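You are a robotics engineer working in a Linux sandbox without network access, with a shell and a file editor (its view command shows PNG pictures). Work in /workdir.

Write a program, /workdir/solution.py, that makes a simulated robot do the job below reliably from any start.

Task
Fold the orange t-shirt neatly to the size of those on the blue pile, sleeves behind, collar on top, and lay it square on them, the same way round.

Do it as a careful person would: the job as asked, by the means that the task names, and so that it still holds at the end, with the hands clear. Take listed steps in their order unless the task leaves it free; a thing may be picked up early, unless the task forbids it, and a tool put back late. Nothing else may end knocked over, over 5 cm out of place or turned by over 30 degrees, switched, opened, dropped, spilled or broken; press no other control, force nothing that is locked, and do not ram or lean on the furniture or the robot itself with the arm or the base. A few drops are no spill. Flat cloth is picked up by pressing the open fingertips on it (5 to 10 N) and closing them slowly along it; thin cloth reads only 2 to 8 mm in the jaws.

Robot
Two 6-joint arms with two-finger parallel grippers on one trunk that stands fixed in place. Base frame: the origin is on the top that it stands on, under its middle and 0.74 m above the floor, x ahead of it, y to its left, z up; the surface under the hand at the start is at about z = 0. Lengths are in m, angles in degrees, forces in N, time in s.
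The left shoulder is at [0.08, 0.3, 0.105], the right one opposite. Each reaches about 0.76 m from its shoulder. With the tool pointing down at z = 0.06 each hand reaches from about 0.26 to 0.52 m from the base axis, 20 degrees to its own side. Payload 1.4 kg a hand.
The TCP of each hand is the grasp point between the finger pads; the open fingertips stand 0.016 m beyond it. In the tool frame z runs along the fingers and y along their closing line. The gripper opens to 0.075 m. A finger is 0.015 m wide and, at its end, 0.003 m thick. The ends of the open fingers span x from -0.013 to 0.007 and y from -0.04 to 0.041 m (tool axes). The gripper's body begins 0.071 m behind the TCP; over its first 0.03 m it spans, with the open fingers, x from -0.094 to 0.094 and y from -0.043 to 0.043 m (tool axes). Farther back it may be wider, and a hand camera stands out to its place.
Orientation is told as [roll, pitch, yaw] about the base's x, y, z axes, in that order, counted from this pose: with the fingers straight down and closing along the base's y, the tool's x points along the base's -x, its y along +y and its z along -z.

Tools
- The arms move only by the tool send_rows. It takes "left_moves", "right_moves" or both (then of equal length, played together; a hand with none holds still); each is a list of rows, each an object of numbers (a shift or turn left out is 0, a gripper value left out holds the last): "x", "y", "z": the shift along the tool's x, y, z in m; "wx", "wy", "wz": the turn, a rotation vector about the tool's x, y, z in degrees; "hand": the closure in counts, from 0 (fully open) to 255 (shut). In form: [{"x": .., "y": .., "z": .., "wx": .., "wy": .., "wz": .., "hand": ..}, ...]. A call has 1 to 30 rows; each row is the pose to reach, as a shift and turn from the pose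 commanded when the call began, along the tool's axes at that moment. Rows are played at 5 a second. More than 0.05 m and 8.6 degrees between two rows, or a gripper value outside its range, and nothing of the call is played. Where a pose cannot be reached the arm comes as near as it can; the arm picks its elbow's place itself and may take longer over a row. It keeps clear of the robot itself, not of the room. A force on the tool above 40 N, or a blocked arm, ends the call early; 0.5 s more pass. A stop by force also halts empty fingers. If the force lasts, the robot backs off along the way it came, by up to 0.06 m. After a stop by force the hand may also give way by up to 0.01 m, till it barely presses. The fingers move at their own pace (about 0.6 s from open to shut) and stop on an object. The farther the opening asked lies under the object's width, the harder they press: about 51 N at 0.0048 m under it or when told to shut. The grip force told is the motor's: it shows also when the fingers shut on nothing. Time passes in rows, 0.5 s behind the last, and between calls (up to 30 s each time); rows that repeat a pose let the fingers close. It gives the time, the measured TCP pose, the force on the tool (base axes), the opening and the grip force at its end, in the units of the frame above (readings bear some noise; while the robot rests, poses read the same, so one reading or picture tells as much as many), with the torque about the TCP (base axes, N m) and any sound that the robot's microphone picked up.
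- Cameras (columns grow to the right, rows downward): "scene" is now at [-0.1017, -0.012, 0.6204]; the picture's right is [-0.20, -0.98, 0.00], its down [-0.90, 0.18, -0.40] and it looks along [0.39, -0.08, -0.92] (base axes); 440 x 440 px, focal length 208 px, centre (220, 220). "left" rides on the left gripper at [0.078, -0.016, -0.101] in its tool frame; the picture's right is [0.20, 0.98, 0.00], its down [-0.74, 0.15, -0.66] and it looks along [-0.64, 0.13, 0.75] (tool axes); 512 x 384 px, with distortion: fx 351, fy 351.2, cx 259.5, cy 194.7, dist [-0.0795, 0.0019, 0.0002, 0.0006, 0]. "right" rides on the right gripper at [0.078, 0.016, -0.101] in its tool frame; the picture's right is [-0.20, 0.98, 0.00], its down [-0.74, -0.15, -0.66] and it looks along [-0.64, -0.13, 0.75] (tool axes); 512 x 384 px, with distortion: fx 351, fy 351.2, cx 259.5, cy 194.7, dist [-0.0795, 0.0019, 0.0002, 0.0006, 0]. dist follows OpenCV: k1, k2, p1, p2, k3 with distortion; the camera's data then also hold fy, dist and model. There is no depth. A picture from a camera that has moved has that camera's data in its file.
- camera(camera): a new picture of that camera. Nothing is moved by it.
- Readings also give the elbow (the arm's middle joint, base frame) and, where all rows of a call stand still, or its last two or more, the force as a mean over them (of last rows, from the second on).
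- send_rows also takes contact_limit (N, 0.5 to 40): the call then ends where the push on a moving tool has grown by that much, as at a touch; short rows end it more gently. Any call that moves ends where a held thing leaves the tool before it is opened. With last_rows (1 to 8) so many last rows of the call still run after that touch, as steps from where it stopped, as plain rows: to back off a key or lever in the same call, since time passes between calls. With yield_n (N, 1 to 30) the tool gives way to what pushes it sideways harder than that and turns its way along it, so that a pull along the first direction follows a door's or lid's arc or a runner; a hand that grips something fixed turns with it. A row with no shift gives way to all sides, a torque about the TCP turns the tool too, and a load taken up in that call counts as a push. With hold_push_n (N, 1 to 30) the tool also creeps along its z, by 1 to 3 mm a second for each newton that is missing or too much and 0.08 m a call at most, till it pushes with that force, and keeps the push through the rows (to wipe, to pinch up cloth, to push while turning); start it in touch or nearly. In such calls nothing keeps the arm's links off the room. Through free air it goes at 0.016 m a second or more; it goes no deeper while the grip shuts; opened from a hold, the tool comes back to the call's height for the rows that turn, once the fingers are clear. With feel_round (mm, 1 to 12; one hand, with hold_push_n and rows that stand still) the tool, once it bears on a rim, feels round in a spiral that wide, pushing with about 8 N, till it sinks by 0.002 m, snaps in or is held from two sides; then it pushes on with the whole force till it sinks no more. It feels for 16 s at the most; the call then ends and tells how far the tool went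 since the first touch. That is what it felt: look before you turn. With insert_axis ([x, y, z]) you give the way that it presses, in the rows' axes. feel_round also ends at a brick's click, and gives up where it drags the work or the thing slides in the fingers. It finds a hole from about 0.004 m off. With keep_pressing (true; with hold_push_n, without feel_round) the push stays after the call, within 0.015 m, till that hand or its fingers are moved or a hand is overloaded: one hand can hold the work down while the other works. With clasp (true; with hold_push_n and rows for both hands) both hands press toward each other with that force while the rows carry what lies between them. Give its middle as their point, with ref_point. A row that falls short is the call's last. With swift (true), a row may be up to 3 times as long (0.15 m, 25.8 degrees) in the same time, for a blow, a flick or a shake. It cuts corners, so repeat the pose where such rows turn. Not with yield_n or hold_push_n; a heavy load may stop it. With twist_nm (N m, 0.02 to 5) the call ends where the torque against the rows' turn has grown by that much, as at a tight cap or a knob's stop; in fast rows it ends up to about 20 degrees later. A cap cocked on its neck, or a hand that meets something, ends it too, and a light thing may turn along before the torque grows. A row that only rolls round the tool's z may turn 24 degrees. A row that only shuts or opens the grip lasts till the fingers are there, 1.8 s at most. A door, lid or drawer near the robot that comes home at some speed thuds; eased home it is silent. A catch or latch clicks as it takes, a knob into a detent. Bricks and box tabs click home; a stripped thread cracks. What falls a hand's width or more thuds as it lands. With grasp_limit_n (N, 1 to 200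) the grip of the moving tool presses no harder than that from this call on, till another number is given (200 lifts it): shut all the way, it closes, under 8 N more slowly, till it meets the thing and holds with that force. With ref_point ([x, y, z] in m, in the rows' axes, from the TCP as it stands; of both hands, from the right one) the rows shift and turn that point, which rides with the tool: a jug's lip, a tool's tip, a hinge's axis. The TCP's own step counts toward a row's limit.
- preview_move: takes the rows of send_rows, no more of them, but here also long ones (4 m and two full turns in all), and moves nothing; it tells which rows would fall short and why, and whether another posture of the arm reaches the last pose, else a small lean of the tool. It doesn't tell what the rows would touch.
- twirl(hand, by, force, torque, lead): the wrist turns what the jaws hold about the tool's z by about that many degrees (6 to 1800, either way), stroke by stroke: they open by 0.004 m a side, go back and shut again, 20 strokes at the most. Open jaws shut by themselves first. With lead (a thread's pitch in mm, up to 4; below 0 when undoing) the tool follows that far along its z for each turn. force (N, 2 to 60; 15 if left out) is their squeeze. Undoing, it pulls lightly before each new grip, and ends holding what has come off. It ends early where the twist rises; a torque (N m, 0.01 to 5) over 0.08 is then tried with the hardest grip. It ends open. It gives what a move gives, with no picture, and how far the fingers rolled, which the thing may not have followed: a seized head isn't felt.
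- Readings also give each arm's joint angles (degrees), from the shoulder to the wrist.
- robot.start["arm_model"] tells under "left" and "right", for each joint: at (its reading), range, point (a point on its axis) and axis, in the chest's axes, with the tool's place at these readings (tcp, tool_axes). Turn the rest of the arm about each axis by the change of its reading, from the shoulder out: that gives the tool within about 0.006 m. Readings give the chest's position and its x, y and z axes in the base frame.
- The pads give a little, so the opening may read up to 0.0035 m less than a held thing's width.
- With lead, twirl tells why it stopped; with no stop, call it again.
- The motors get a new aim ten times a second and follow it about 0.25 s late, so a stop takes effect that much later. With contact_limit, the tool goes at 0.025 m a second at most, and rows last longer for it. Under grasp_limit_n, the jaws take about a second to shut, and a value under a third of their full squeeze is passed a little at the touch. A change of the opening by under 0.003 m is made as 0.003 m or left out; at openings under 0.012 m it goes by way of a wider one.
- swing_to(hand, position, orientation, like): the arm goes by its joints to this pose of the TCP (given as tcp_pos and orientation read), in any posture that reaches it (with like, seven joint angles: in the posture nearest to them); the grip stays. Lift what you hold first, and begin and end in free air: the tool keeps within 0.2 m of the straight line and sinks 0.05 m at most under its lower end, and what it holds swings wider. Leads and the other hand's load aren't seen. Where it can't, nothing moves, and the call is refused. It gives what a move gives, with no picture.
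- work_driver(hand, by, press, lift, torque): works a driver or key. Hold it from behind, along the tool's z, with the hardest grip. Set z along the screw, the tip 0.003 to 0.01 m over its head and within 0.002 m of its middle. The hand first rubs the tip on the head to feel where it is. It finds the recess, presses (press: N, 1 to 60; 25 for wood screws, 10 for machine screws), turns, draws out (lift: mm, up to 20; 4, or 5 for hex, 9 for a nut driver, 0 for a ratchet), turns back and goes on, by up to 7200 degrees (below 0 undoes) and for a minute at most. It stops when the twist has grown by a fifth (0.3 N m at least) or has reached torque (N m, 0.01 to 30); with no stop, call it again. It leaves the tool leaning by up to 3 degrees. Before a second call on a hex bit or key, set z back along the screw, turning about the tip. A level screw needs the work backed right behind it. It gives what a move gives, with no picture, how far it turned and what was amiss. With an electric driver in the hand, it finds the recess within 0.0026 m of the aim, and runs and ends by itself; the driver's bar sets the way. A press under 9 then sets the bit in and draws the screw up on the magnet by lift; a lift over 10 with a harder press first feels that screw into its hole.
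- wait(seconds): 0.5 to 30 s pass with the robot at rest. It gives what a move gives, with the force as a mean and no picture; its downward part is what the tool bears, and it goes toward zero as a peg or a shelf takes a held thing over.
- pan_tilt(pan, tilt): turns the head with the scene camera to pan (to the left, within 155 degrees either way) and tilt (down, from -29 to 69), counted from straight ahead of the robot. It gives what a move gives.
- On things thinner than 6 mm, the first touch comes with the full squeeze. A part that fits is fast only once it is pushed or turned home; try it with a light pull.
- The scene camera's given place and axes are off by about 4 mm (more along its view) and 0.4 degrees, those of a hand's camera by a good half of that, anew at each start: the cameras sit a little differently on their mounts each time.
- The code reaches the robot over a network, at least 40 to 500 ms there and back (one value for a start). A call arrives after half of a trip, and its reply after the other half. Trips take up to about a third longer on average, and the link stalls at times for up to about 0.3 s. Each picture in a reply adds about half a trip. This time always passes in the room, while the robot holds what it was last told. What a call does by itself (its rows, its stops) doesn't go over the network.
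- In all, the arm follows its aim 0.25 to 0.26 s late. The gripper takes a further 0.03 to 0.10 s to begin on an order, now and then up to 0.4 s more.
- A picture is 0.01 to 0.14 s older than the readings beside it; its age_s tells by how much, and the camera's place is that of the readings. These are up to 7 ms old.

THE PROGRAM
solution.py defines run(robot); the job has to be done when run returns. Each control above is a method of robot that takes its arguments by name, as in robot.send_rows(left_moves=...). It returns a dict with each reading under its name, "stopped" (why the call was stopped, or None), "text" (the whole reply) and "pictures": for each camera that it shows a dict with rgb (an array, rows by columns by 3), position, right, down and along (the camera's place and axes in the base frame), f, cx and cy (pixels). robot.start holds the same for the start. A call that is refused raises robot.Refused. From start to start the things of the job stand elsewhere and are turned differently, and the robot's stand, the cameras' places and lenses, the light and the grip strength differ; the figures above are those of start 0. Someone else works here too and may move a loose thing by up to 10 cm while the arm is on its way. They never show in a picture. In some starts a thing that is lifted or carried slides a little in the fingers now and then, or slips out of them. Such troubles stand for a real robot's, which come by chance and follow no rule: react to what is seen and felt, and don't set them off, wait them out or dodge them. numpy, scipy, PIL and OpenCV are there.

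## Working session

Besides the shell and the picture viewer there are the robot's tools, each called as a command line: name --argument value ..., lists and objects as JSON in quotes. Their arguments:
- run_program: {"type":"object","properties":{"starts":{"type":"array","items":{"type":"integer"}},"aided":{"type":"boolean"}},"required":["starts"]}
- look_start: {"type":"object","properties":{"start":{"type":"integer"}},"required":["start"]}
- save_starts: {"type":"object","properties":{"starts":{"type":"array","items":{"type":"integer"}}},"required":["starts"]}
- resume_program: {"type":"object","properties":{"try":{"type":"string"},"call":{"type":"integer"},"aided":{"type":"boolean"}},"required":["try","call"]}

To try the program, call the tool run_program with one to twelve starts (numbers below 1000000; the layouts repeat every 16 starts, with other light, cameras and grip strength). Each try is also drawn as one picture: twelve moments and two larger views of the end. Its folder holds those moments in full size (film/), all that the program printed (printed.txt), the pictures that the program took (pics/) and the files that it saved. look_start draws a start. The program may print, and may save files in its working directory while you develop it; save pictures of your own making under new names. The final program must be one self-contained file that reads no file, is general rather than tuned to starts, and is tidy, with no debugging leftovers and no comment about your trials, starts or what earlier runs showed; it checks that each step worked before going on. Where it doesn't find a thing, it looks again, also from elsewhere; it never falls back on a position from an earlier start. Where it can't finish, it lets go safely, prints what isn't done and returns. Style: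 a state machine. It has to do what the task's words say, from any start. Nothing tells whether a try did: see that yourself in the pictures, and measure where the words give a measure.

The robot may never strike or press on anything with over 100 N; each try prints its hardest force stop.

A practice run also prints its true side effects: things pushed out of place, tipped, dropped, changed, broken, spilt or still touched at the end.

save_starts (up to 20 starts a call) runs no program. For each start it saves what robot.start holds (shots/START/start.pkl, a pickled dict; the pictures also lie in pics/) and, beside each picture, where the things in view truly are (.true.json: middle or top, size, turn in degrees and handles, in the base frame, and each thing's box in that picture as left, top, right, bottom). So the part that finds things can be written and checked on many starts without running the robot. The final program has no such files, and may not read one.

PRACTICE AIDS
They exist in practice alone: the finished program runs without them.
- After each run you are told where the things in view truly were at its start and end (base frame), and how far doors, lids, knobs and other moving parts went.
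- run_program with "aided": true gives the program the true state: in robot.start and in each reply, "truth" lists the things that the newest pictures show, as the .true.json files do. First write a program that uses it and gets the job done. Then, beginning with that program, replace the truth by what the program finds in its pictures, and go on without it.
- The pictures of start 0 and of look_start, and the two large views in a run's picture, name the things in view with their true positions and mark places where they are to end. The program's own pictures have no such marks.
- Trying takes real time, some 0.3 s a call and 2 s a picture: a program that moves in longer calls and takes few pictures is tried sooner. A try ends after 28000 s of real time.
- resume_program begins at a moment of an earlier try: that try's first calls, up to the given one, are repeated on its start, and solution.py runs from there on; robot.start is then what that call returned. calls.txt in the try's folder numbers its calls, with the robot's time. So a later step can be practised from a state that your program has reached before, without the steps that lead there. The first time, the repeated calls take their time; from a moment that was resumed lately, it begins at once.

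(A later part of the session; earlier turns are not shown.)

```bash
cd /workdir; cat src/a_arm.py
```

```text
import contextlib
import itertools

import cv2
import numpy as np
from scipy import ndimage, optimize
from scipy.spatial.transform import Rotation

# ---------------------------------------------------------------- the arms

SIDES = ("left", "right")
SIGN = {"left": 1, "right": -1}
ARM_BASE = {"left": np.array([0.06, 0.3]), "right": np.array([0.06, -0.3])}
SHOULDER = np.array([0.02, 0.105])          # out from the first axis, and up
UPPER_ARM, FOREARM, FOREARM_BEND = 0.264, 0.2522, np.radians(13.76)
WRIST_LINK = 0.074
TIP_BEYOND_TCP = 0.016
WRIST_TO_TIP = np.array([0.044, 0.0, 0.166 + TIP_BEYOND_TCP])   # tool axes
JOINT_LOW = np.radians([-140, -60, 20, -85, -80, -114])
JOINT_HIGH = np.radians([140, 115, 168, 85, 80, 114])
UPRIGHT = [0, 0, 1]
TOOL_DOWN = np.diag([-1.0, 1.0, -1.0])
TOOL_AHEAD = np.array([[0.0, 0, 1], [0, 1, 0], [-1, 0, 0]])
FULL_OPENING = 0.075
ELBOW_SIDEWAYS = 0.365                      # the elbows may always go this far out
GRIPPER_BALLS = np.array([[0, 0.035, -0.015], [0, -0.035, -0.015], [-0.078, 0.052, -0.073], [-0.078, -0.052, -0.073],
                          [-0.06, 0, -0.1], [-0.01, 0.055, -0.085], [-0.01, -0.055, -0.085], [0.087, -0.02, -0.122],
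                          [-0.045, 0, -0.176]])          # of the left hand; the right one mirrors it
ARM_RADII = np.array([0.018, 0.018, 0.019, 0.019, 0.036, 0.018, 0.018, 0.016, 0.041,    # gripper
                      0.042, 0.049, 0.09, 0.08, 0.04, 0.04])                            # wrist, upper arm, forearm
HULL_BALLS = np.array([[0, 0, -0.1], [-0.075, 0.035, -0.1], [-0.075, -0.035, -0.1], [0.08, 0, -0.124], -WRIST_TO_TIP])
HULL_RADII = np.array([0.05, 0.025, 0.025, 0.028, 0.048])                               # housing, camera, wrist
ARM_ROOM = 0.006                            # kept free between the arms
HEAD_POST = np.array([[0.024, 0, 0], [-0.194, 0, 0.5]])
ROW_TURN = np.radians(8.1)
STATION_GAPS = (0.05, 0.017)                # the wrist is checked this often along a path; more often where it is tight
WRIST_OFFSETS = np.radians(np.stack(np.meshgrid(
    np.arange(-50, 121, 10), np.arange(-45, 46, 15), np.arange(-45, 46, 15)), -1).reshape(-1, 3))


class Trouble(Exception):
    """A step that cannot be carried out as planned."""


class Stopped(Trouble):
    """A move that ended early."""


def unit(v):
    v = np.asarray(v, float)
    return v / (np.linalg.norm(v, axis=-1, keepdims=True) + 1e-12)


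def heading(v):
    return np.arctan2(v[..., 1], v[..., 0])


def direction(angle):
    return np.stack([np.cos(angle), np.sin(angle)], -1)


def left_of(v):
    return np.asarray(v)[..., ::-1] * [-1, 1]


def at(xy, z):
    return np.insert(np.asarray(xy, float), 2, z, axis=-1)


def turned(axis, angle):
    return Rotation.from_rotvec(unit(axis) * np.asarray(angle, float)[..., None]).as_matrix()


def nearest_turn(angle, to):
    return to + (angle - to + np.pi) % (2 * np.pi) - np.pi


def resampled(values, given, wanted):
    return np.stack([np.interp(wanted, given, column) for column in values.T], -1)


def tool_frame(yaw, tilt):
    """Tool axes with the fingers leaning by tilt toward yaw and closing level, across yaw."""
    angles = np.stack(np.broadcast_arrays(-np.asarray(tilt, float), yaw), -1)
    return Rotation.from_euler("yz", angles).as_matrix() @ TOOL_DOWN


def solve_arm(side, tip, frame):
    """Closed-form inverse kinematics for any number of poses: joints, reachable, elbow, wrist."""
    wrist = tip - frame @ WRIST_TO_TIP
    out = wrist[..., :2] - ARM_BASE[side]
    swing = np.arctan2(out[..., 1], out[..., 0])
    ahead = np.stack([np.cos(swing), np.sin(swing), 0 * swing], -1)
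    across = np.stack([-np.sin(swing), np.cos(swing), 0 * swing], -1)
    fingers = frame[..., 2]
    splay = np.arcsin(np.clip((fingers * across).sum(-1), -1, 1))
    pitch = np.arctan2(fingers[..., 2], (fingers * ahead).sum(-1))
    r = np.linalg.norm(out, axis=-1) - WRIST_LINK * np.cos(pitch) - SHOULDER[0]
    z = wrist[..., 2] - WRIST_LINK * np.sin(pitch) - SHOULDER[1]
    cos_bend = (r * r + z * z - UPPER_ARM ** 2 - FOREARM ** 2) / (2 * UPPER_ARM * FOREARM)
    bend = np.arccos(np.clip(cos_bend, -1, 1))
    upper = np.arctan2(z, r) + np.arctan2(FOREARM * np.sin(bend), UPPER_ARM + FOREARM * np.cos(bend))
    fore = upper - bend - FOREARM_BEND
    below = ahead * np.sin(pitch)[..., None] - np.cos(pitch)[..., None] * [0, 0, 1]
    roll = np.arctan2(-(frame[..., 1] * below).sum(-1), (frame[..., 0] * below).sum(-1))
    joints = np.stack([swing, np.pi / 2 - upper, bend + FOREARM_BEND, fore - pitch, splay, roll], -1)
    elbow = at(ARM_BASE[side], SHOULDER[1]) + ahead * (SHOULDER[0] + UPPER_ARM * np.cos(upper))[..., None]
    elbow[..., 2] += UPPER_ARM * np.sin(upper)
    reachable = ((joints > JOINT_LOW) & (joints < JOINT_HIGH)).all(-1) & (np.abs(cos_bend) < 0.96)
    return joints, reachable, elbow, wrist


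def distance_to_segment(points, a, b):
    along, offset = (b - a)[..., None, :], points - a[..., None, :]
    t = np.clip((offset * along).sum(-1) / (along * along).sum(-1), 0, 1)
    return np.linalg.norm(offset - t[..., None] * along, axis=-1)


def balls_on_hand(tip, frame, centres):
    return tip[..., None, :] + np.swapaxes(frame @ centres.T, -1, -2)


def arm_balls(side, tip, frame):
    joints, _, elbow, wrist = solve_arm(side, tip, frame)
    swing, pitch = joints[..., 0], np.pi / 2 - joints[..., 1:4].sum(-1)
    link = np.stack([np.cos(swing) * np.cos(pitch), np.sin(swing) * np.cos(pitch), np.sin(pitch)], -1)
    back = np.stack([-np.cos(swing) * np.sin(pitch), -np.sin(swing) * np.sin(pitch), np.cos(pitch)], -1)
    upper_arm = elbow + 0.6 * (at(ARM_BASE[side], SHOULDER[1]) - elbow)
    forearm = [elbow + share * (wrist - 0.072 * link - elbow) for share in (0.48, 0.72)]
    gripper = balls_on_hand(tip, frame, GRIPPER_BALLS * [1, SIGN[side], 1])
    return np.concatenate([gripper, np.stack([wrist + 0.065 * back, wrist - 0.072 * link, elbow, upper_arm, *forearm], -2)], -2)


def room_between(balls, others):
    """The gap between two arms, each given by its balls."""
    gaps = np.linalg.norm(balls[..., :, None, :] - others[..., None, :, :], axis=-1)
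    return (gaps - ARM_RADII[:, None] - ARM_RADII).min((-1, -2))


def room_to_body(side, balls):
    """How far the hand stays from its upper arm, from the arms' feet and columns, and from the head's post."""
    hand, elbow = balls[..., :9, :], balls[..., 11, :]
    gaps = [distance_to_segment(hand, at(ARM_BASE[side], SHOULDER[1]), elbow) - 0.052, distance_to_segment(hand, *HEAD_POST) - 0.039]
    for base, girth in ((ARM_BASE[side], 0.057), (ARM_BASE[other(side)], 0.075)):
        foot = at(base, 0.016)
        gaps += [distance_to_segment(hand, foot + [-0.011, 0.06, 0], foot + [-0.011, -0.06, 0]) - 0.064,
                 distance_to_segment(hand, foot, at(base, SHOULDER[1])) - girth]
    wrist = distance_to_segment(balls[..., 9:11, :], *HEAD_POST) - 0.039
    return (np.concatenate([np.min(gaps, 0), wrist], -1) - ARM_RADII[:11]).min(-1)


class Oblong:
    """A rectangle on the table; axis points along its length."""

    def __init__(self, centre, axis, length, width):
        self.centre, self.axis, self.length, self.width = np.asarray(centre, float), unit(axis), length, width

    def point(self, along, across):
        return self.centre + along * self.axis + across * left_of(self.axis)

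    def own(self, xy):
        return (xy - self.centre) @ np.c_[self.axis, left_of(self.axis)]

    def corners(self):
        return self.point(np.array([[0.5], [0.5], [-0.5], [-0.5]]) * self.length, np.array([[0.5], [-0.5], [-0.5], [0.5]]) * self.width)

    def moved(self, centre, axis):
        return Oblong(centre, axis, self.length, self.width)

    def distance(self, xy):
        """Distance from its border, negative inside."""
        beyond = np.abs(self.own(xy)) - [self.length / 2, self.width / 2]
        return np.linalg.norm(np.maximum(beyond, 0), axis=-1) + np.minimum(beyond.max(-1), 0)


class Table:
    """What stands round the hands: the top with its edges, the room at the sides, and the pile."""

    def __init__(self):
        self.far, self.edge, self.room = 0.5, dict.fromkeys(SIDES, 0.4), dict.fromkeys(SIDES, 0.42)
        self.pile, self.pile_top = None, 0.042

    def inside(self, xy):
        return np.minimum.reduce([self.far - xy[..., 0], self.edge["left"] - xy[..., 1], self.edge["right"] + xy[..., 1]])

    def floor(self, xy):
        return self.pile_top * (self.pile.distance(xy) < 0)

    def usable(self, side, tip, frame, margin=1.0):
        _, reachable, elbow, _ = solve_arm(side, tip, frame)
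        hull = balls_on_hand(tip, frame, HULL_BALLS)
        gaps = [hull[..., 2], self.room["left"] - hull[..., 1], self.room["right"] + hull[..., 1]]
        if self.pile is not None:
            gaps.append(np.hypot(np.maximum(self.pile.distance(hull[..., :2]), 0),
                                 np.maximum(hull[..., 2] - self.pile_top, 0)) - 0.008)
        clear = (np.min(gaps, 0) - HULL_RADII).min(-1) > 0.006 * margin
        clear &= SIGN[side] * elbow[..., 1] < max(ELBOW_SIDEWAYS, self.room[side] - 0.06)
        return reachable & clear & (room_to_body(side, arm_balls(side, tip, frame)) > 0.015 * margin)


def wrist_angles(side, tip, frame):
    """Pitch in the arm's plane, splay out of it and roll, the last two kept within their ranges."""
    joints = solve_arm(side, tip, frame)[0]
    pitch = np.pi / 2 - joints[1] - joints[2] - joints[3]
    return np.r_[pitch, np.clip(joints[4:], JOINT_LOW[4:] + 1e-3, JOINT_HIGH[4:] - 1e-3)]


def wrist_frame(side, tip, angles):
    local = Rotation.from_euler("YZX", angles.reshape(-1, 3) * [-1, 1, 1]).as_matrix() @ TOOL_AHEAD
    local = local.reshape(*angles.shape, 3)
    out = tip[..., :2] - ARM_BASE[side]
    aside = np.clip((local @ WRIST_TO_TIP)[..., 1] / np.linalg.norm(out, axis=-1), -1, 1)
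    swing = np.arctan2(out[..., 1], out[..., 0]) - np.arcsin(aside)
    return Rotation.from_euler("z", swing.reshape(-1, 1)).as_matrix().reshape(local.shape) @ local


def eased_wrist(table, side, tips, wanted, others):
    """Wrist angles along a path that keep it in reach and clear, as near to the wanted ones as may be."""
    angles = wanted[1:, None] + WRIST_OFFSETS
    spots = np.broadcast_to(tips[1:, None], angles.shape)
    frames = wrist_frame(side, spots, angles)
    usable = table.usable(side, spots, frames)
    offsets, totals, trail = np.zeros((1, 3)), np.zeros(1), []
    for k, good in enumerate(usable):
        if not good.any():
            raise Trouble(f"the {side} hand cannot reach {tips[k + 1].round(3)}")
        options = WRIST_OFFSETS[good]
        cost = (options ** 2).sum(-1) * (10 if tips[k + 1, 2] < 0.03 else 1)
        if others is not None:
            room = room_between(arm_balls(side, spots[k, good], frames[k, good]), others[k + 1])
            cost = cost + 400 * np.maximum(0, ARM_ROOM + 0.012 - room)
        best = cost.argsort()[:150]
        steps = totals[:, None] + 4 * ((offsets[:, None] - options[best]) ** 2).sum(-1)
        offsets, totals = options[best], steps.min(0) + cost[best]
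        trail.append((offsets, steps.argmin(0)))
    eased, choice = wanted.copy(), totals.argmin()
    for k in range(len(trail), 0, -1):
        eased[k] += trail[k - 1][0][choice]
        choice = trail[k - 1][1][choice]
    return eased


def other(side):
    return SIDES[1 - SIDES.index(side)]


class Hands:
    """Moves the fingertips along paths in the base frame and keeps track of the commanded poses."""

    def __init__(self, robot, table):
        self.robot, self.table = robot, table
        self.reading = robot.start
        self.aim = {side: self.measured(side) for side in SIDES}
        self.opening = dict.fromkeys(SIDES, FULL_OPENING)
        self.adrift = set(SIDES)            # hands whose aims are taken from readings, so some millimetres off

    def measured(self, side):
        frame = Rotation.from_euler("xyz", self.reading[side + "_orientation"], degrees=True).as_matrix() @ TOOL_DOWN
        return np.array(self.reading[side + "_tcp_pos"]) + TIP_BEYOND_TCP * frame[:, 2], frame

    def tip(self, side):
        return self.aim[side][0].copy()

    def lag(self, side):
        return self.aim[side][0] - self.measured(side)[0]

    def width(self, side):
        return self.reading[side + "_gripper_width"]

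    def holds(self, side):
        return self.opening[side] == 0 and self.width(side) > 0.0004

    def picture(self, camera):
        return self.robot.camera(camera=camera)["pictures"][camera]

    def swing(self, side, tip, frame):
        angles = Rotation.from_matrix(frame @ TOOL_DOWN).as_euler("xyz", degrees=True)
        tcp = tip - TIP_BEYOND_TCP * frame[:, 2]
        self.reading = self.robot.swing_to(hand=side, position=tcp.tolist(), orientation=angles.tolist())
        self.aim[side] = (tip, frame)
        self.adrift.discard(side)

    def plan(self, paths, step=0.045, swift=False):
        """Rows for paths: per hand, equally many waypoints (tip, frame or None, opening or None)."""
        waypoints = {side: self._states(side, path) for side, path in paths.items()}
        for gap in STATION_GAPS:
            states = self._timed(waypoints, gap, step, swift)
            if self._room(states).min() > min(ARM_ROOM, self._room({}).min() - 0.002):
                return {side: list(zip(*self._poses(side, state), state[:, 6])) for side, state in states.items()}
        raise Trouble("the arms would come too near each other")

    def _timed(self, states, gap, step, swift):
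        """The eased states, one for each row."""
        lengths = np.max([np.linalg.norm(np.diff(state[:, :3], axis=0), axis=1) for state in states.values()], 0)
        corners = np.r_[0, np.cumsum(np.ceil(lengths / gap + 1e-6))].astype(int)
        states = {side: resampled(state, corners, np.arange(corners[-1] + 1)) for side, state in states.items()}
        self._ease(states)
        fine = np.linspace(0, corners[-1], 8 * corners[-1] + 1)
        sizes = np.max([self._row_sizes(side, resampled(state, np.arange(len(state)), fine), step, swift)
                        for side, state in states.items()], 0)
        progress = np.r_[0, np.cumsum(sizes + 1e-6)]
        marks = [np.linspace(a, b, int(b - a + 0.999) + 1 + (b - a < 1e-3))[1:]
                 for a, b in zip(progress[8 * corners[:-1]], progress[8 * corners[1:]])]
        times = np.interp(np.concatenate(marks), progress, fine)
        return {side: resampled(state, np.arange(len(state)), times) for side, state in states.items()}

    def can_follow(self, paths):
        try:
            return bool(self.plan(paths))
        except Trouble:
            return False

    def first_open(self, ways):
        """The first of these paths that the hands can follow."""
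        for paths in ways:
            if self.can_follow(paths):
                return paths
        raise Trouble("no way is open to the hands")

    def _states(self, side, path):
        """Tip, wrist angles and opening: as they are now, then at each waypoint."""
        (tip, frame), opening = self.aim[side], self.opening[side]
        states = [np.r_[tip, wrist_angles(side, tip, frame), opening]]
        for tip, new_frame, new_opening in path:
            frame = frame if new_frame is None else new_frame
            opening = opening if new_opening is None else new_opening
            states.append(np.r_[tip, wrist_angles(side, np.asarray(tip, float), frame), opening])
        return np.array(states)

    @staticmethod
    def _poses(side, state):
        return state[:, :3], wrist_frame(side, state[:, :3], state[:, 3:6])

    def _balls(self, side, states):
        return arm_balls(side, *(self._poses(side, states[side]) if side in states else self.aim[side]))

    def _room(self, states):
        return room_between(*(self._balls(side, states) for side in SIDES))

    def _ease(self, states):
        """Turns the wrists away from what was asked where the reach or the other arm needs it."""
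        wanted = {side: state[:, 3:6].copy() for side, state in states.items()}
        for side, state in states.items():
            if not self.table.usable(side, *self._poses(side, state[1:]), margin=0.3).all():
                state[:, 3:6] = eased_wrist(self.table, side, state[:, :3], wanted[side], None)
        for side in 2 * list(states):
            if self._room(states)[1:].min() > ARM_ROOM + 0.004:
                return
            others = np.broadcast_to(self._balls(other(side), states), (len(states[side]), len(ARM_RADII), 3))
            states[side][:, 3:6] = eased_wrist(self.table, side, states[side][:, :3], wanted[side], others)

    def _row_sizes(self, side, state, step, swift):
        tips, frames = self._poses(side, state)
        shifts = np.linalg.norm(np.diff(tips - TIP_BEYOND_TCP * frames[:, :, 2], axis=0), axis=1)
        turns = Rotation.from_matrix(np.swapaxes(frames[:-1], 1, 2) @ frames[1:]).magnitude()
        return np.maximum(shifts / step, turns / (3 * ROW_TURN if swift else ROW_TURN))

    def follow(self, paths, step=0.045, swift=False):
        self.play(self.plan(paths, step, swift), swift)

    def play(self, rows, swift=False):
        for first in range(0, len(next(iter(rows.values()))), 30):
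            call = {"swift": True} if swift else {}
            for side, part in rows.items():
                part = part[first:first + 30]
                call[side + "_moves"] = [self._row(side, *pose) for pose in part]
                self.aim[side], self.opening[side] = part[-1][:2], part[-1][2]
            self.reading = self.robot.send_rows(**call)
            astray = max(np.linalg.norm(self.lag(side)) for side in rows) > 0.05
            if self.reading["stopped"] or astray or "out of reach" in self.reading["text"]:
                self.adrift.update(rows)
                self.aim.update({side: self.measured(side) for side in rows})
                raise Stopped(f"a move ended early: {self.reading['stopped'] or 'it fell short'}")

    def _row(self, side, tip, frame, opening):
        tip0, frame0 = self.aim[side]
        shift = frame0.T @ (tip - tip0 - TIP_BEYOND_TCP * (frame - frame0)[:, 2])
        turn = Rotation.from_matrix(frame0.T @ frame).as_rotvec(degrees=True)
        values = [*shift, *turn, np.clip(255 * (1 - opening / FULL_OPENING), 0, 255)]
        return dict(zip(("x", "y", "z", "wx", "wy", "wz", "hand"), map(float, values)))
```

```bash
cd /workdir; cat src/b_see.py src/c_things.py
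```

```text
# ---------------------------------------------------------------- seeing

CELL = 0.002                                # the top view's grid
MAP_X, MAP_Y = 0.8, 0.6                     # its far and left borders
MAP_SHAPE = (420, 600)
FINGER_HULL = np.array([[x, y, z] for z, xs, ys in ((0.0, (-0.004, 0.004), (-0.001, 0.004)),
                                                    (-0.075, (-0.02, 0.02), (-0.001, 0.026)))
                        for x in xs for y in ys])


def to_cell(xy):
    """Column and row of the top view."""
    xy = np.asarray(xy, float)
    return np.stack([MAP_Y - xy[..., 1], MAP_X - xy[..., 0]], -1) / CELL


def from_cell(cell):
    cell = np.asarray(cell, float)
    return np.stack([MAP_X - cell[..., 1] * CELL, MAP_Y - cell[..., 0] * CELL], -1)


MAP_XY = from_cell(np.stack(np.meshgrid(np.arange(MAP_SHAPE[1]), np.arange(MAP_SHAPE[0])), -1))


def project(picture, points):
    ray = points - picture["position"]
    depth = np.maximum(ray @ picture["along"], 1e-3)
    x, y = ray @ picture["right"] / depth, ray @ picture["down"] / depth
    if "dist" in picture:
        r2 = np.minimum(x * x + y * y, 2.0)
        bulge = 1 + picture["dist"][0] * r2 + picture["dist"][1] * r2 * r2
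        x, y = x * bulge, y * bulge
    return np.stack([picture["cx"] + picture["f"] * x, picture["cy"] + picture.get("fy", picture["f"]) * y], -1)


def top_view(picture, height):
    """The picture as a map of the level plane at that height."""
    pixels = project(picture, np.dstack([MAP_XY, np.full(MAP_SHAPE, height)])) - 0.5
    return cv2.remap(np.ascontiguousarray(picture["rgb"]), pixels.astype(np.float32), None, cv2.INTER_CUBIC)


def disc(radius):
    return cv2.getStructuringElement(cv2.MORPH_ELLIPSE, (2 * radius + 1, 2 * radius + 1))


def largest_patch(mask):
    count, labels, stats, _ = cv2.connectedComponentsWithStats(mask.astype(np.uint8))
    if count < 2:
        return np.zeros(mask.shape, bool)
    return labels == 1 + stats[1:, cv2.CC_STAT_AREA].argmax()


def is_orange(view):
    r, g, b = np.moveaxis(view.astype(np.float32), -1, 0)
    return (r - b > 0.42 * r) & (r - g > 0.27 * r) & (r > 35)


def is_blue(view):
    r, g, b = np.moveaxis(view.astype(np.float32), -1, 0)
    return (b - r > 0.4 * b) & (b > 50)


def orange_patch(view):
    closed = cv2.morphologyEx(is_orange(view).astype(np.uint8), cv2.MORPH_CLOSE, disc(2))
    return ndimage.binary_fill_holes(largest_patch(closed))


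def blue_patch(view):
    opened = cv2.morphologyEx(is_blue(view).astype(np.uint8), cv2.MORPH_OPEN, disc(2))
    return ndimage.binary_fill_holes(largest_patch(opened))


def finger_pixels(picture, tip, frame, opening):
    """Where the hand's own fingers cover its picture."""
    covered = np.zeros(picture["rgb"].shape[:2], np.uint8)
    for sign in (-1, 1):
        corners = FINGER_HULL * [1, sign, 1] + [0, sign * opening / 2, 0]
        outline = cv2.convexHull(project(picture, tip + corners @ frame.T).astype(np.int32))
        cv2.fillConvexPoly(covered, outline, 1)
    return cv2.dilate(covered, disc(5)) > 0


def arm_pixels(picture, hands):
    """Where the arms, whose links are pale, cover the scene camera's picture."""
    covered = np.zeros(picture["rgb"].shape[:2], np.uint8)
    for side in SIDES:
        wrist, elbow = arm_balls(side, *hands.measured(side))[10:12]
        for ball in np.vstack([np.linspace(at(ARM_BASE[side], SHOULDER[1]), elbow, 15), np.linspace(elbow, wrist, 15)]):
            radius = 0.05 * picture["f"] / ((ball - picture["position"]) @ picture["along"])
            cv2.circle(covered, project(picture, ball).astype(int).tolist(), int(radius), 255, -1)
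    return covered


def seen_shift(picture, hidden, patch, levels, spot):
    """How far from its place in the patch a hand's camera sees the outline round this spot, and how well it fits."""
    signs = np.where(is_orange(picture["rgb"]), 1.0, -1.0) * ~hidden
    seen = np.min([top_view({**picture, "rgb": signs.astype(np.float32)}, level) for level in levels], 0)
    seen *= np.exp(-((MAP_XY - spot) ** 2).sum(-1) / (2 * 0.04 ** 2))
    search, reach = 16, 45
    centre = tuple(np.round(to_cell(spot)).astype(float))
    window = cv2.getRectSubPix(seen, (2 * reach + 1,) * 2, centre)
    outline = cv2.getRectSubPix(np.where(patch, 1, -1).astype(np.float32), (2 * (reach + search) + 1,) * 2, centre)
    cells = np.stack(np.meshgrid(*[np.arange(-search, search + 1)] * 2), -1)
    score = cv2.matchTemplate(outline, window, cv2.TM_CCORR) - 0.35 * (cells ** 2).sum(-1)
    return CELL * cells.reshape(-1, 2)[score.argmax()][::-1], score.max() / (np.abs(window).sum() + 1e-6)


def sample(grid, xy):
    cell = np.round(to_cell(xy)).astype(int)
    return grid[cell[..., 1].clip(0, MAP_SHAPE[0] - 1), cell[..., 0].clip(0, MAP_SHAPE[1] - 1)]


def is_dark(view):
    """Dark as the grippers are, and the floor."""
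    near = (np.abs(MAP_XY - [0.27, 0]) < [0.17, 0.35]).all(-1)
    return view.max(-1) < 0.5 * np.percentile(view[near, 1], 70)


def matched(body, spots, signs, evidence, reach, turn, reluctance):
    """The body, shifted and turned so that its spots (in its own axes) agree best with a map of evidence."""
    evidence, best = cv2.GaussianBlur(evidence.astype(np.float32), (0, 0), 1.5), np.zeros(3)
    for scale, steps in ((1, 21), (0.2, 15)):
        shifts, turns = np.linspace(-1, 1, steps) * reach * scale, np.linspace(-1, 1, 9) * turn * scale
        changes = best + np.stack(np.meshgrid(shifts, shifts, turns), -1).reshape(-1, 3)
        axes = direction(heading(body.axis) + changes[:, 2:])
        places = body.centre + changes[:, None, :2] + spots[:, :1] * axes + spots[:, 1:] * left_of(axes)
        scores = (sample(evidence, places) * signs).mean(-1) - reluctance * np.linalg.norm(changes * [1, 1, 0.08], axis=1)
        best = changes[scores.argmax()]
    return body.moved(body.centre + best[:2], direction(heading(body.axis) + best[2]))


def signed_distance(mask):
    """Distance to the mask's border in m, positive inside."""
    inside = cv2.distanceTransform(mask.astype(np.uint8), cv2.DIST_L2, 5)
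    outside = cv2.distanceTransform((~mask).astype(np.uint8), cv2.DIST_L2, 5)
    return (inside - outside + np.where(mask, -0.5, 0.5)) * CELL


# ---------------------------------------------------------------- the things on the table

# Half the outline of a t-shirt lying flat: u to the wearer's left, v from the neck's tips toward the hem.
HALF_SHIRT = np.array([[0.0, 0.012], [0.035, 0.009], [0.055, 0.0], [0.075, 0.015], [0.135, 0.041], [0.19, 0.07],
                       [0.25, 0.108], [0.196, 0.18], [0.16, 0.168], [0.16, 0.425]])
SHIRT_OUTLINE = np.vstack([HALF_SHIRT, HALF_SHIRT[:0:-1] * [-1, 1]])
SHIRT_LENGTH, SHIRT_MIDDLE, CHEST = 0.425, np.array([0.0, 0.2]), np.array([0.0, 0.14])
COLLAR_RADIUS = 0.047
CLOTH_TOP = 0.006
PACKET_LEVELS = np.array([0.008, 0.022])    # the folded shirt's edges lie between these heights; the collar at the lower one
NECK_TIPS = 0.008                           # they stand out of the rectangle that fits the rest
HELD_SHORTER = 0.012                        # the closed end springs out by this much when it is let go
CARRIED_WIDER = 0.015                       # and the flaps give by about this much on the way
PILE_SIZE = np.array([0.229, 0.189])
PILE_RIM = np.array([0.037, 0.024])         # the neck and the rounded edges make up this much of that size


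def points_along(polygon, gap):
    ring = np.vstack([polygon, polygon[:1]])
    way = np.r_[0, np.cumsum(np.linalg.norm(np.diff(ring, axis=0), axis=1))]
    return resampled(ring, way, np.arange(0, way[-1], gap))


def filled(polygon):
    return cv2.fillPoly(np.zeros(MAP_SHAPE, np.uint8), [np.round(8 * to_cell(polygon)).astype(np.int32)], 1, shift=3) > 0


def outline_of(patch):
    contours = cv2.findContours(patch.astype(np.uint8), cv2.RETR_EXTERNAL, cv2.CHAIN_APPROX_NONE)[0]
    return from_cell(max(contours, key=len)[:, 0])


SHIRT_RIM = points_along(SHIRT_OUTLINE, 0.008)


def measure_table(table, picture):
    """Finds how far the robot's own top goes, and whether floor shows beside it, so that no wall stands there."""
    view = cv2.blur(top_view(picture, 0.0), (3, 3))
    bare = ~cv2.dilate((is_orange(view) | is_blue(view)).astype(np.uint8), disc(5)).astype(bool)
    x, y = MAP_XY[:, 0, 0], MAP_XY[0, :, 1]
    middle = np.abs(y) < 0.25
    colour = np.log(view + 1.0)
    colour -= np.median(colour[bare & middle & ((x > 0.12) & (x < 0.4))[:, None]], axis=0)
    bright = colour[..., 1] > -0.6
    alike = bright & (np.abs(colour[..., 0] - colour[..., 2]) < 0.075)
    ahead = (alike | ~bare)[:, middle].mean(1) > 0.3
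    table.far = x[~ahead & (x > 0.3)].min(initial=0.7)
    rows = (x > 0.15) & (x < table.far)
    aside = (alike | ~bare)[rows].mean(0) > 0.4
    for side, sign in SIGN.items():
        table.edge[side] = np.abs(y[~aside & (sign * y > 0.25)]).min(initial=0.5)
        floor = ~bright[x > 0.17][:, np.abs(sign * y - table.edge[side] - 0.05) < 0.03].any(1)
        table.room[side] = table.edge[side] + (0.11 if floor.mean() > 0.12 else -0.01)


def enclosing_oblong(points, toward):
    """The tightest rectangle round most of the points, its axis the nearest to toward."""
    axes = direction(heading(np.asarray(toward)) + np.radians(np.arange(-45, 45, 0.5)))
    spans = [np.percentile(points @ way.T, [1.5, 98.5], axis=0) for way in (axes, left_of(axes))]
    best = ndimage.gaussian_filter1d(np.ptp(spans[0], axis=0) * np.ptp(spans[1], axis=0), 3, mode="wrap").argmin()
    (along, across), axis = (span[:, best] for span in spans), axes[best]
    return Oblong(along.mean() * axis + across.mean() * left_of(axis), axis, np.ptp(along) / 0.97, np.ptp(across) / 0.97)


def find_pile(picture, top):
    """The blue pile, its axis pointing to the collar; None where it isn't seen."""
    view = top_view(picture, top)
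    footprint = blue_patch(view) & blue_patch(top_view(picture, top / 3))
    if footprint.sum() * CELL ** 2 < 0.02:
        return None
    pile = enclosing_oblong(MAP_XY[footprint][::3], [1, 0])
    if pile.width > pile.length:
        pile = Oblong(pile.centre, left_of(pile.axis), pile.width, pile.length)
    shade = np.log(view[..., 2] + 1.0)
    seams = np.maximum(cv2.GaussianBlur(shade, (0, 0), 3) - cv2.GaussianBlur(shade, (0, 0), 1), 0) ** 2
    along, across = np.moveaxis(pile.own(MAP_XY), -1, 0)
    inner = (signed_distance(footprint) > 0.016) & (np.abs(across) < 0.055)
    marks = [seams[inner & (np.abs(sign * along - 0.27 * pile.length) < 0.025)].mean() for sign in (1, -1)]
    axis = pile.axis * np.sign(marks[0] - marks[1])
    return Oblong(pile.centre + 0.004 * axis, axis, *PILE_SIZE)


def track_pile(picture, pile, top):
    """The pile where the blue that shows now puts it; cloth or a hand may hide any part of it."""
    view = top_view(picture, top)
    blue = is_blue(view) & is_blue(top_view(picture, top / 3))
    bare = ~(is_blue(view) | is_orange(view) | is_dark(view))
    spots = np.stack(np.meshgrid(*[np.linspace(-0.475, 0.475, 20)] * 2), -1).reshape(-1, 2)
    spots = spots * (PILE_SIZE - PILE_RIM) - [0.004, 0]
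    return matched(pile, spots, 1, blue - 0.5 * bare, 0.12, np.radians(32), 1.5)


def corners_of(patch):
    """The patch's protruding corners: where each is, the way into the cloth, and how sharp it is (0 to 1)."""
    outline, weights = outline_of(patch), disc(18) / disc(18).sum()
    cover = cv2.filter2D(patch.astype(np.float32), -1, weights)
    centres = cv2.filter2D(MAP_XY * patch[..., None], -1, weights)
    share = ndimage.gaussian_filter1d(sample(cover, outline), 2, mode="wrap")
    tips = (share == ndimage.minimum_filter1d(share, 41, mode="wrap")) & (share < 0.47)
    return [(tip, unit(sample(centres, tip) / sample(cover, tip) - tip), np.clip((0.47 - part) / 0.2, 0, 1))
            for tip, part in zip(outline[tips], share[tips])]


def print_shows(view, patch, where=True):
    """Whether the pale print on the shirt's chest is to be seen."""
    red, blue = view[..., 0] + 1.0, view[..., 2]
    whole = cv2.morphologyEx(patch.astype(np.uint8), cv2.MORPH_CLOSE, disc(6)) > 0
    pale = (1 - blue / red < 0.6 * np.median((1 - blue / red)[patch])) & (red > 0.9 * np.median(red[patch]))
    return (pale & where & (signed_distance(whole) > 0.005)).sum() * CELL ** 2 > 0.0002


class Shirt:
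    """The flat shirt's outline laid over the cloth in a top view, so that as much of their borders agree as can."""

    def __init__(self, view, table, expected=None, face_up=None):
        self.patch, self.table = orange_patch(view), table
        self.depth = signed_distance(self.patch)
        fits = [self._refined(*guess) for guess in self._guesses(expected)]
        self.score, self.neck, self.down = max(fits, key=lambda fit: fit[0])
        self.across = left_of(self.down)
        self.score /= max(0.87, 1 - self.overhangs(SHIRT_RIM).mean())
        chest = (np.abs(self.own(MAP_XY) - CHEST) < 0.075).all(-1) & (table.inside(MAP_XY) > 0.01)
        self.face_up = print_shows(view, self.patch, chest) if face_up is None else face_up
        self.across *= 1 if self.face_up else -1

    def point(self, uv):
        return self.neck + np.asarray(uv) @ [self.across, self.down]

    def own(self, xy):
        return (xy - self.neck) @ np.c_[self.across, self.down]

    def shows(self, uv, radius, within=0.011):
        """The share of the outline round this point that is seen as the cloth's border, or can't be seen."""
        near = SHIRT_RIM[np.linalg.norm(SHIRT_RIM - uv, axis=1) < radius]
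        return ((np.abs(sample(self.depth, self.point(near))) < within) | self.overhangs(near)).mean()

    def overhangs(self, uv):
        return (self.table.inside(self.point(uv)) < 0) & (sample(self.depth, self.point(uv)) < -0.008)

    def _guesses(self, expected):
        coarse, half = 3 * CELL, 52
        cloth = cv2.resize(self.patch.astype(np.float32), None, fx=1 / 3, fy=1 / 3, interpolation=cv2.INTER_AREA)
        cloth = np.pad(cloth, half)
        offsets = -coarse * np.stack(np.meshgrid(*[np.arange(-half, half + 1)] * 2, indexing="ij"), -1)
        found = []
        angles = np.radians(np.arange(0, 360, 4)) if expected is None else heading(expected) + np.radians(np.arange(-15, 16, 3))
        for down in direction(angles):
            weights = shirt_weights(offsets @ np.c_[left_of(down), down] + SHIRT_MIDDLE)
            _, score, _, cell = cv2.minMaxLoc(cv2.matchTemplate(cloth, weights.astype(np.float32), cv2.TM_CCORR))
            found.append((score, from_cell(3 * np.array(cell) + 1) - SHIRT_MIDDLE[1] * down, heading(down)))
        scores = np.array([guess[0] for guess in found])
        peaks = np.flatnonzero(scores == ndimage.maximum_filter1d(scores, 7, mode="wrap"))
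        return [found[k][1:] for k in peaks[np.argsort(-scores[peaks])[:3]]]

    def _refined(self, neck, angle):
        cloth = MAP_XY[::2, ::2][self.patch[::2, ::2]]

        def misfit(change):
            down = direction(angle + 5 * change[2])
            return -shirt_weights((cloth - neck - change[:2]) @ np.c_[left_of(down), down]).sum() * (2 * CELL) ** 2

        best = optimize.minimize(misfit, np.zeros(3), method="Nelder-Mead", options={
            "initial_simplex": 0.005 * np.vstack([np.zeros(3), np.eye(3)]), "xatol": 3e-4, "fatol": 1e-3})
        return -best.fun, neck + best.x[:2], direction(angle + 5 * best.x[2])


def weights_by_depth(depth, blur=0.009):
    """Cloth counts just inside the outline and against outside it: summed up, the metres of border that agree."""
    return depth / blur ** 2 * np.exp(-0.5 * (depth / blur) ** 2) - 40 * np.clip(-depth / 0.02 - 0.5, 0, 1)


SHIRT_WEIGHTS = weights_by_depth(signed_distance(filled(SHIRT_OUTLINE + [0.4, -0.2])))


def shirt_weights(uv):
    cells = to_cell(uv + [0.4, -0.2])
    return ndimage.map_coordinates(SHIRT_WEIGHTS, [cells[..., 1], cells[..., 0]], order=1, mode="nearest")


def orange_between(picture, levels):
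    """What shows as the shirt at all of these heights, without its blur into the dark."""
    views = [top_view(picture, level) for level in levels]
    patch = np.logical_and.reduce([orange_patch(view) for view in views])
    red = np.min([view[..., 0] for view in views], 0)
    return ndimage.binary_fill_holes(largest_patch(patch & (red > 0.5 * red[patch].sum() / (patch.sum() + 1))))


class Folded(Oblong):
    """The folded shirt as the scene camera sees it, its axis the nearest to toward."""

    def __init__(self, picture, levels, toward):
        self.patch = orange_between(picture, levels)
        if self.patch.sum() * CELL ** 2 < 0.005:
            raise Trouble("the shirt is not to be seen")
        box = enclosing_oblong(MAP_XY[self.patch][::3], toward)
        super().__init__(box.centre, box.axis, box.length, box.width)
        self.fill = self.patch.sum() * CELL ** 2 / (self.length * self.width)
        self.overhang = self.distance(outline_of(self.patch)).max()

    def neat(self, lengths, widths):
        return (lengths[0] < self.length < lengths[1] and widths[0] < self.width < widths[1]
                and self.fill > 0.92 and self.overhang < 0.018)


def edge_levels(packet):
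    """Maps of the least and the greatest height of the packet's edges."""
    thick = np.clip((packet.own(MAP_XY)[..., 0] + packet.length / 2 - 0.025) / 0.025, 0, 1)
    return PACKET_LEVELS[0] + thick * (PACKET_LEVELS - PACKET_LEVELS[0])[:, None, None]


def find_packet(picture, floor, toward):
    """The shirt after its last fold; the axis points to the closed end."""
    packet = Folded(picture, floor + edge_levels(Folded(picture, floor + PACKET_LEVELS, toward)), toward)
    packet.centre, packet.length = packet.point(-NECK_TIPS / 2, 0), packet.length + NECK_TIPS
    return packet


def collar_aside(view, packet):
    """How far the collar's seam lies beside the packet's middle line."""
    shade = np.log(view[..., 0] + 1.0)
    seams = (cv2.GaussianBlur(shade, (0, 0), 3) - cv2.GaussianBlur(shade, (0, 0), 1)).clip(-0.03, 0.05)
    seams *= signed_distance(orange_patch(view)) > 0.005
    arc = COLLAR_RADIUS * direction(np.radians(np.arange(-70, 71, 5)))
    collar = matched(packet.moved(packet.point(0.02 - packet.length / 2, 0), packet.axis), arc, 1, seams, 0.04, 0.2, 0.3)
    return abs(packet.own(collar.centre)[1])


def seen_on_pile(picture, hidden, goal, top):
    """Where the packet lies that should be at this goal, as far as the arms let its edges be seen."""
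    levels = top + edge_levels(goal)
    view, arms = top_view(picture, levels.mean(0)), top_view({**picture, "rgb": hidden}, levels.mean(0))
    covered = (is_dark(view) | (arms > 0)) & (view[..., 0] > 0.6 * view[..., 2])
    evidence = np.where(np.logical_and(*(is_orange(top_view(picture, level)) for level in levels)), 1, covered - 1)
    body = Oblong(((NECK_TIPS - HELD_SHORTER) / 2, 0), (1, 0), goal.length - NECK_TIPS - HELD_SHORTER, goal.width + CARRIED_WIDER)
    spots = np.stack(np.meshgrid(*[np.arange(-0.14, 0.141, 0.005)] * 2), -1).reshape(-1, 2)
    spots = spots[np.abs(body.distance(spots)) < 0.02]
    return matched(goal, spots, -np.clip(body.distance(spots) / 0.005, -1, 1), evidence, 0.045, 0.3, 3)
```

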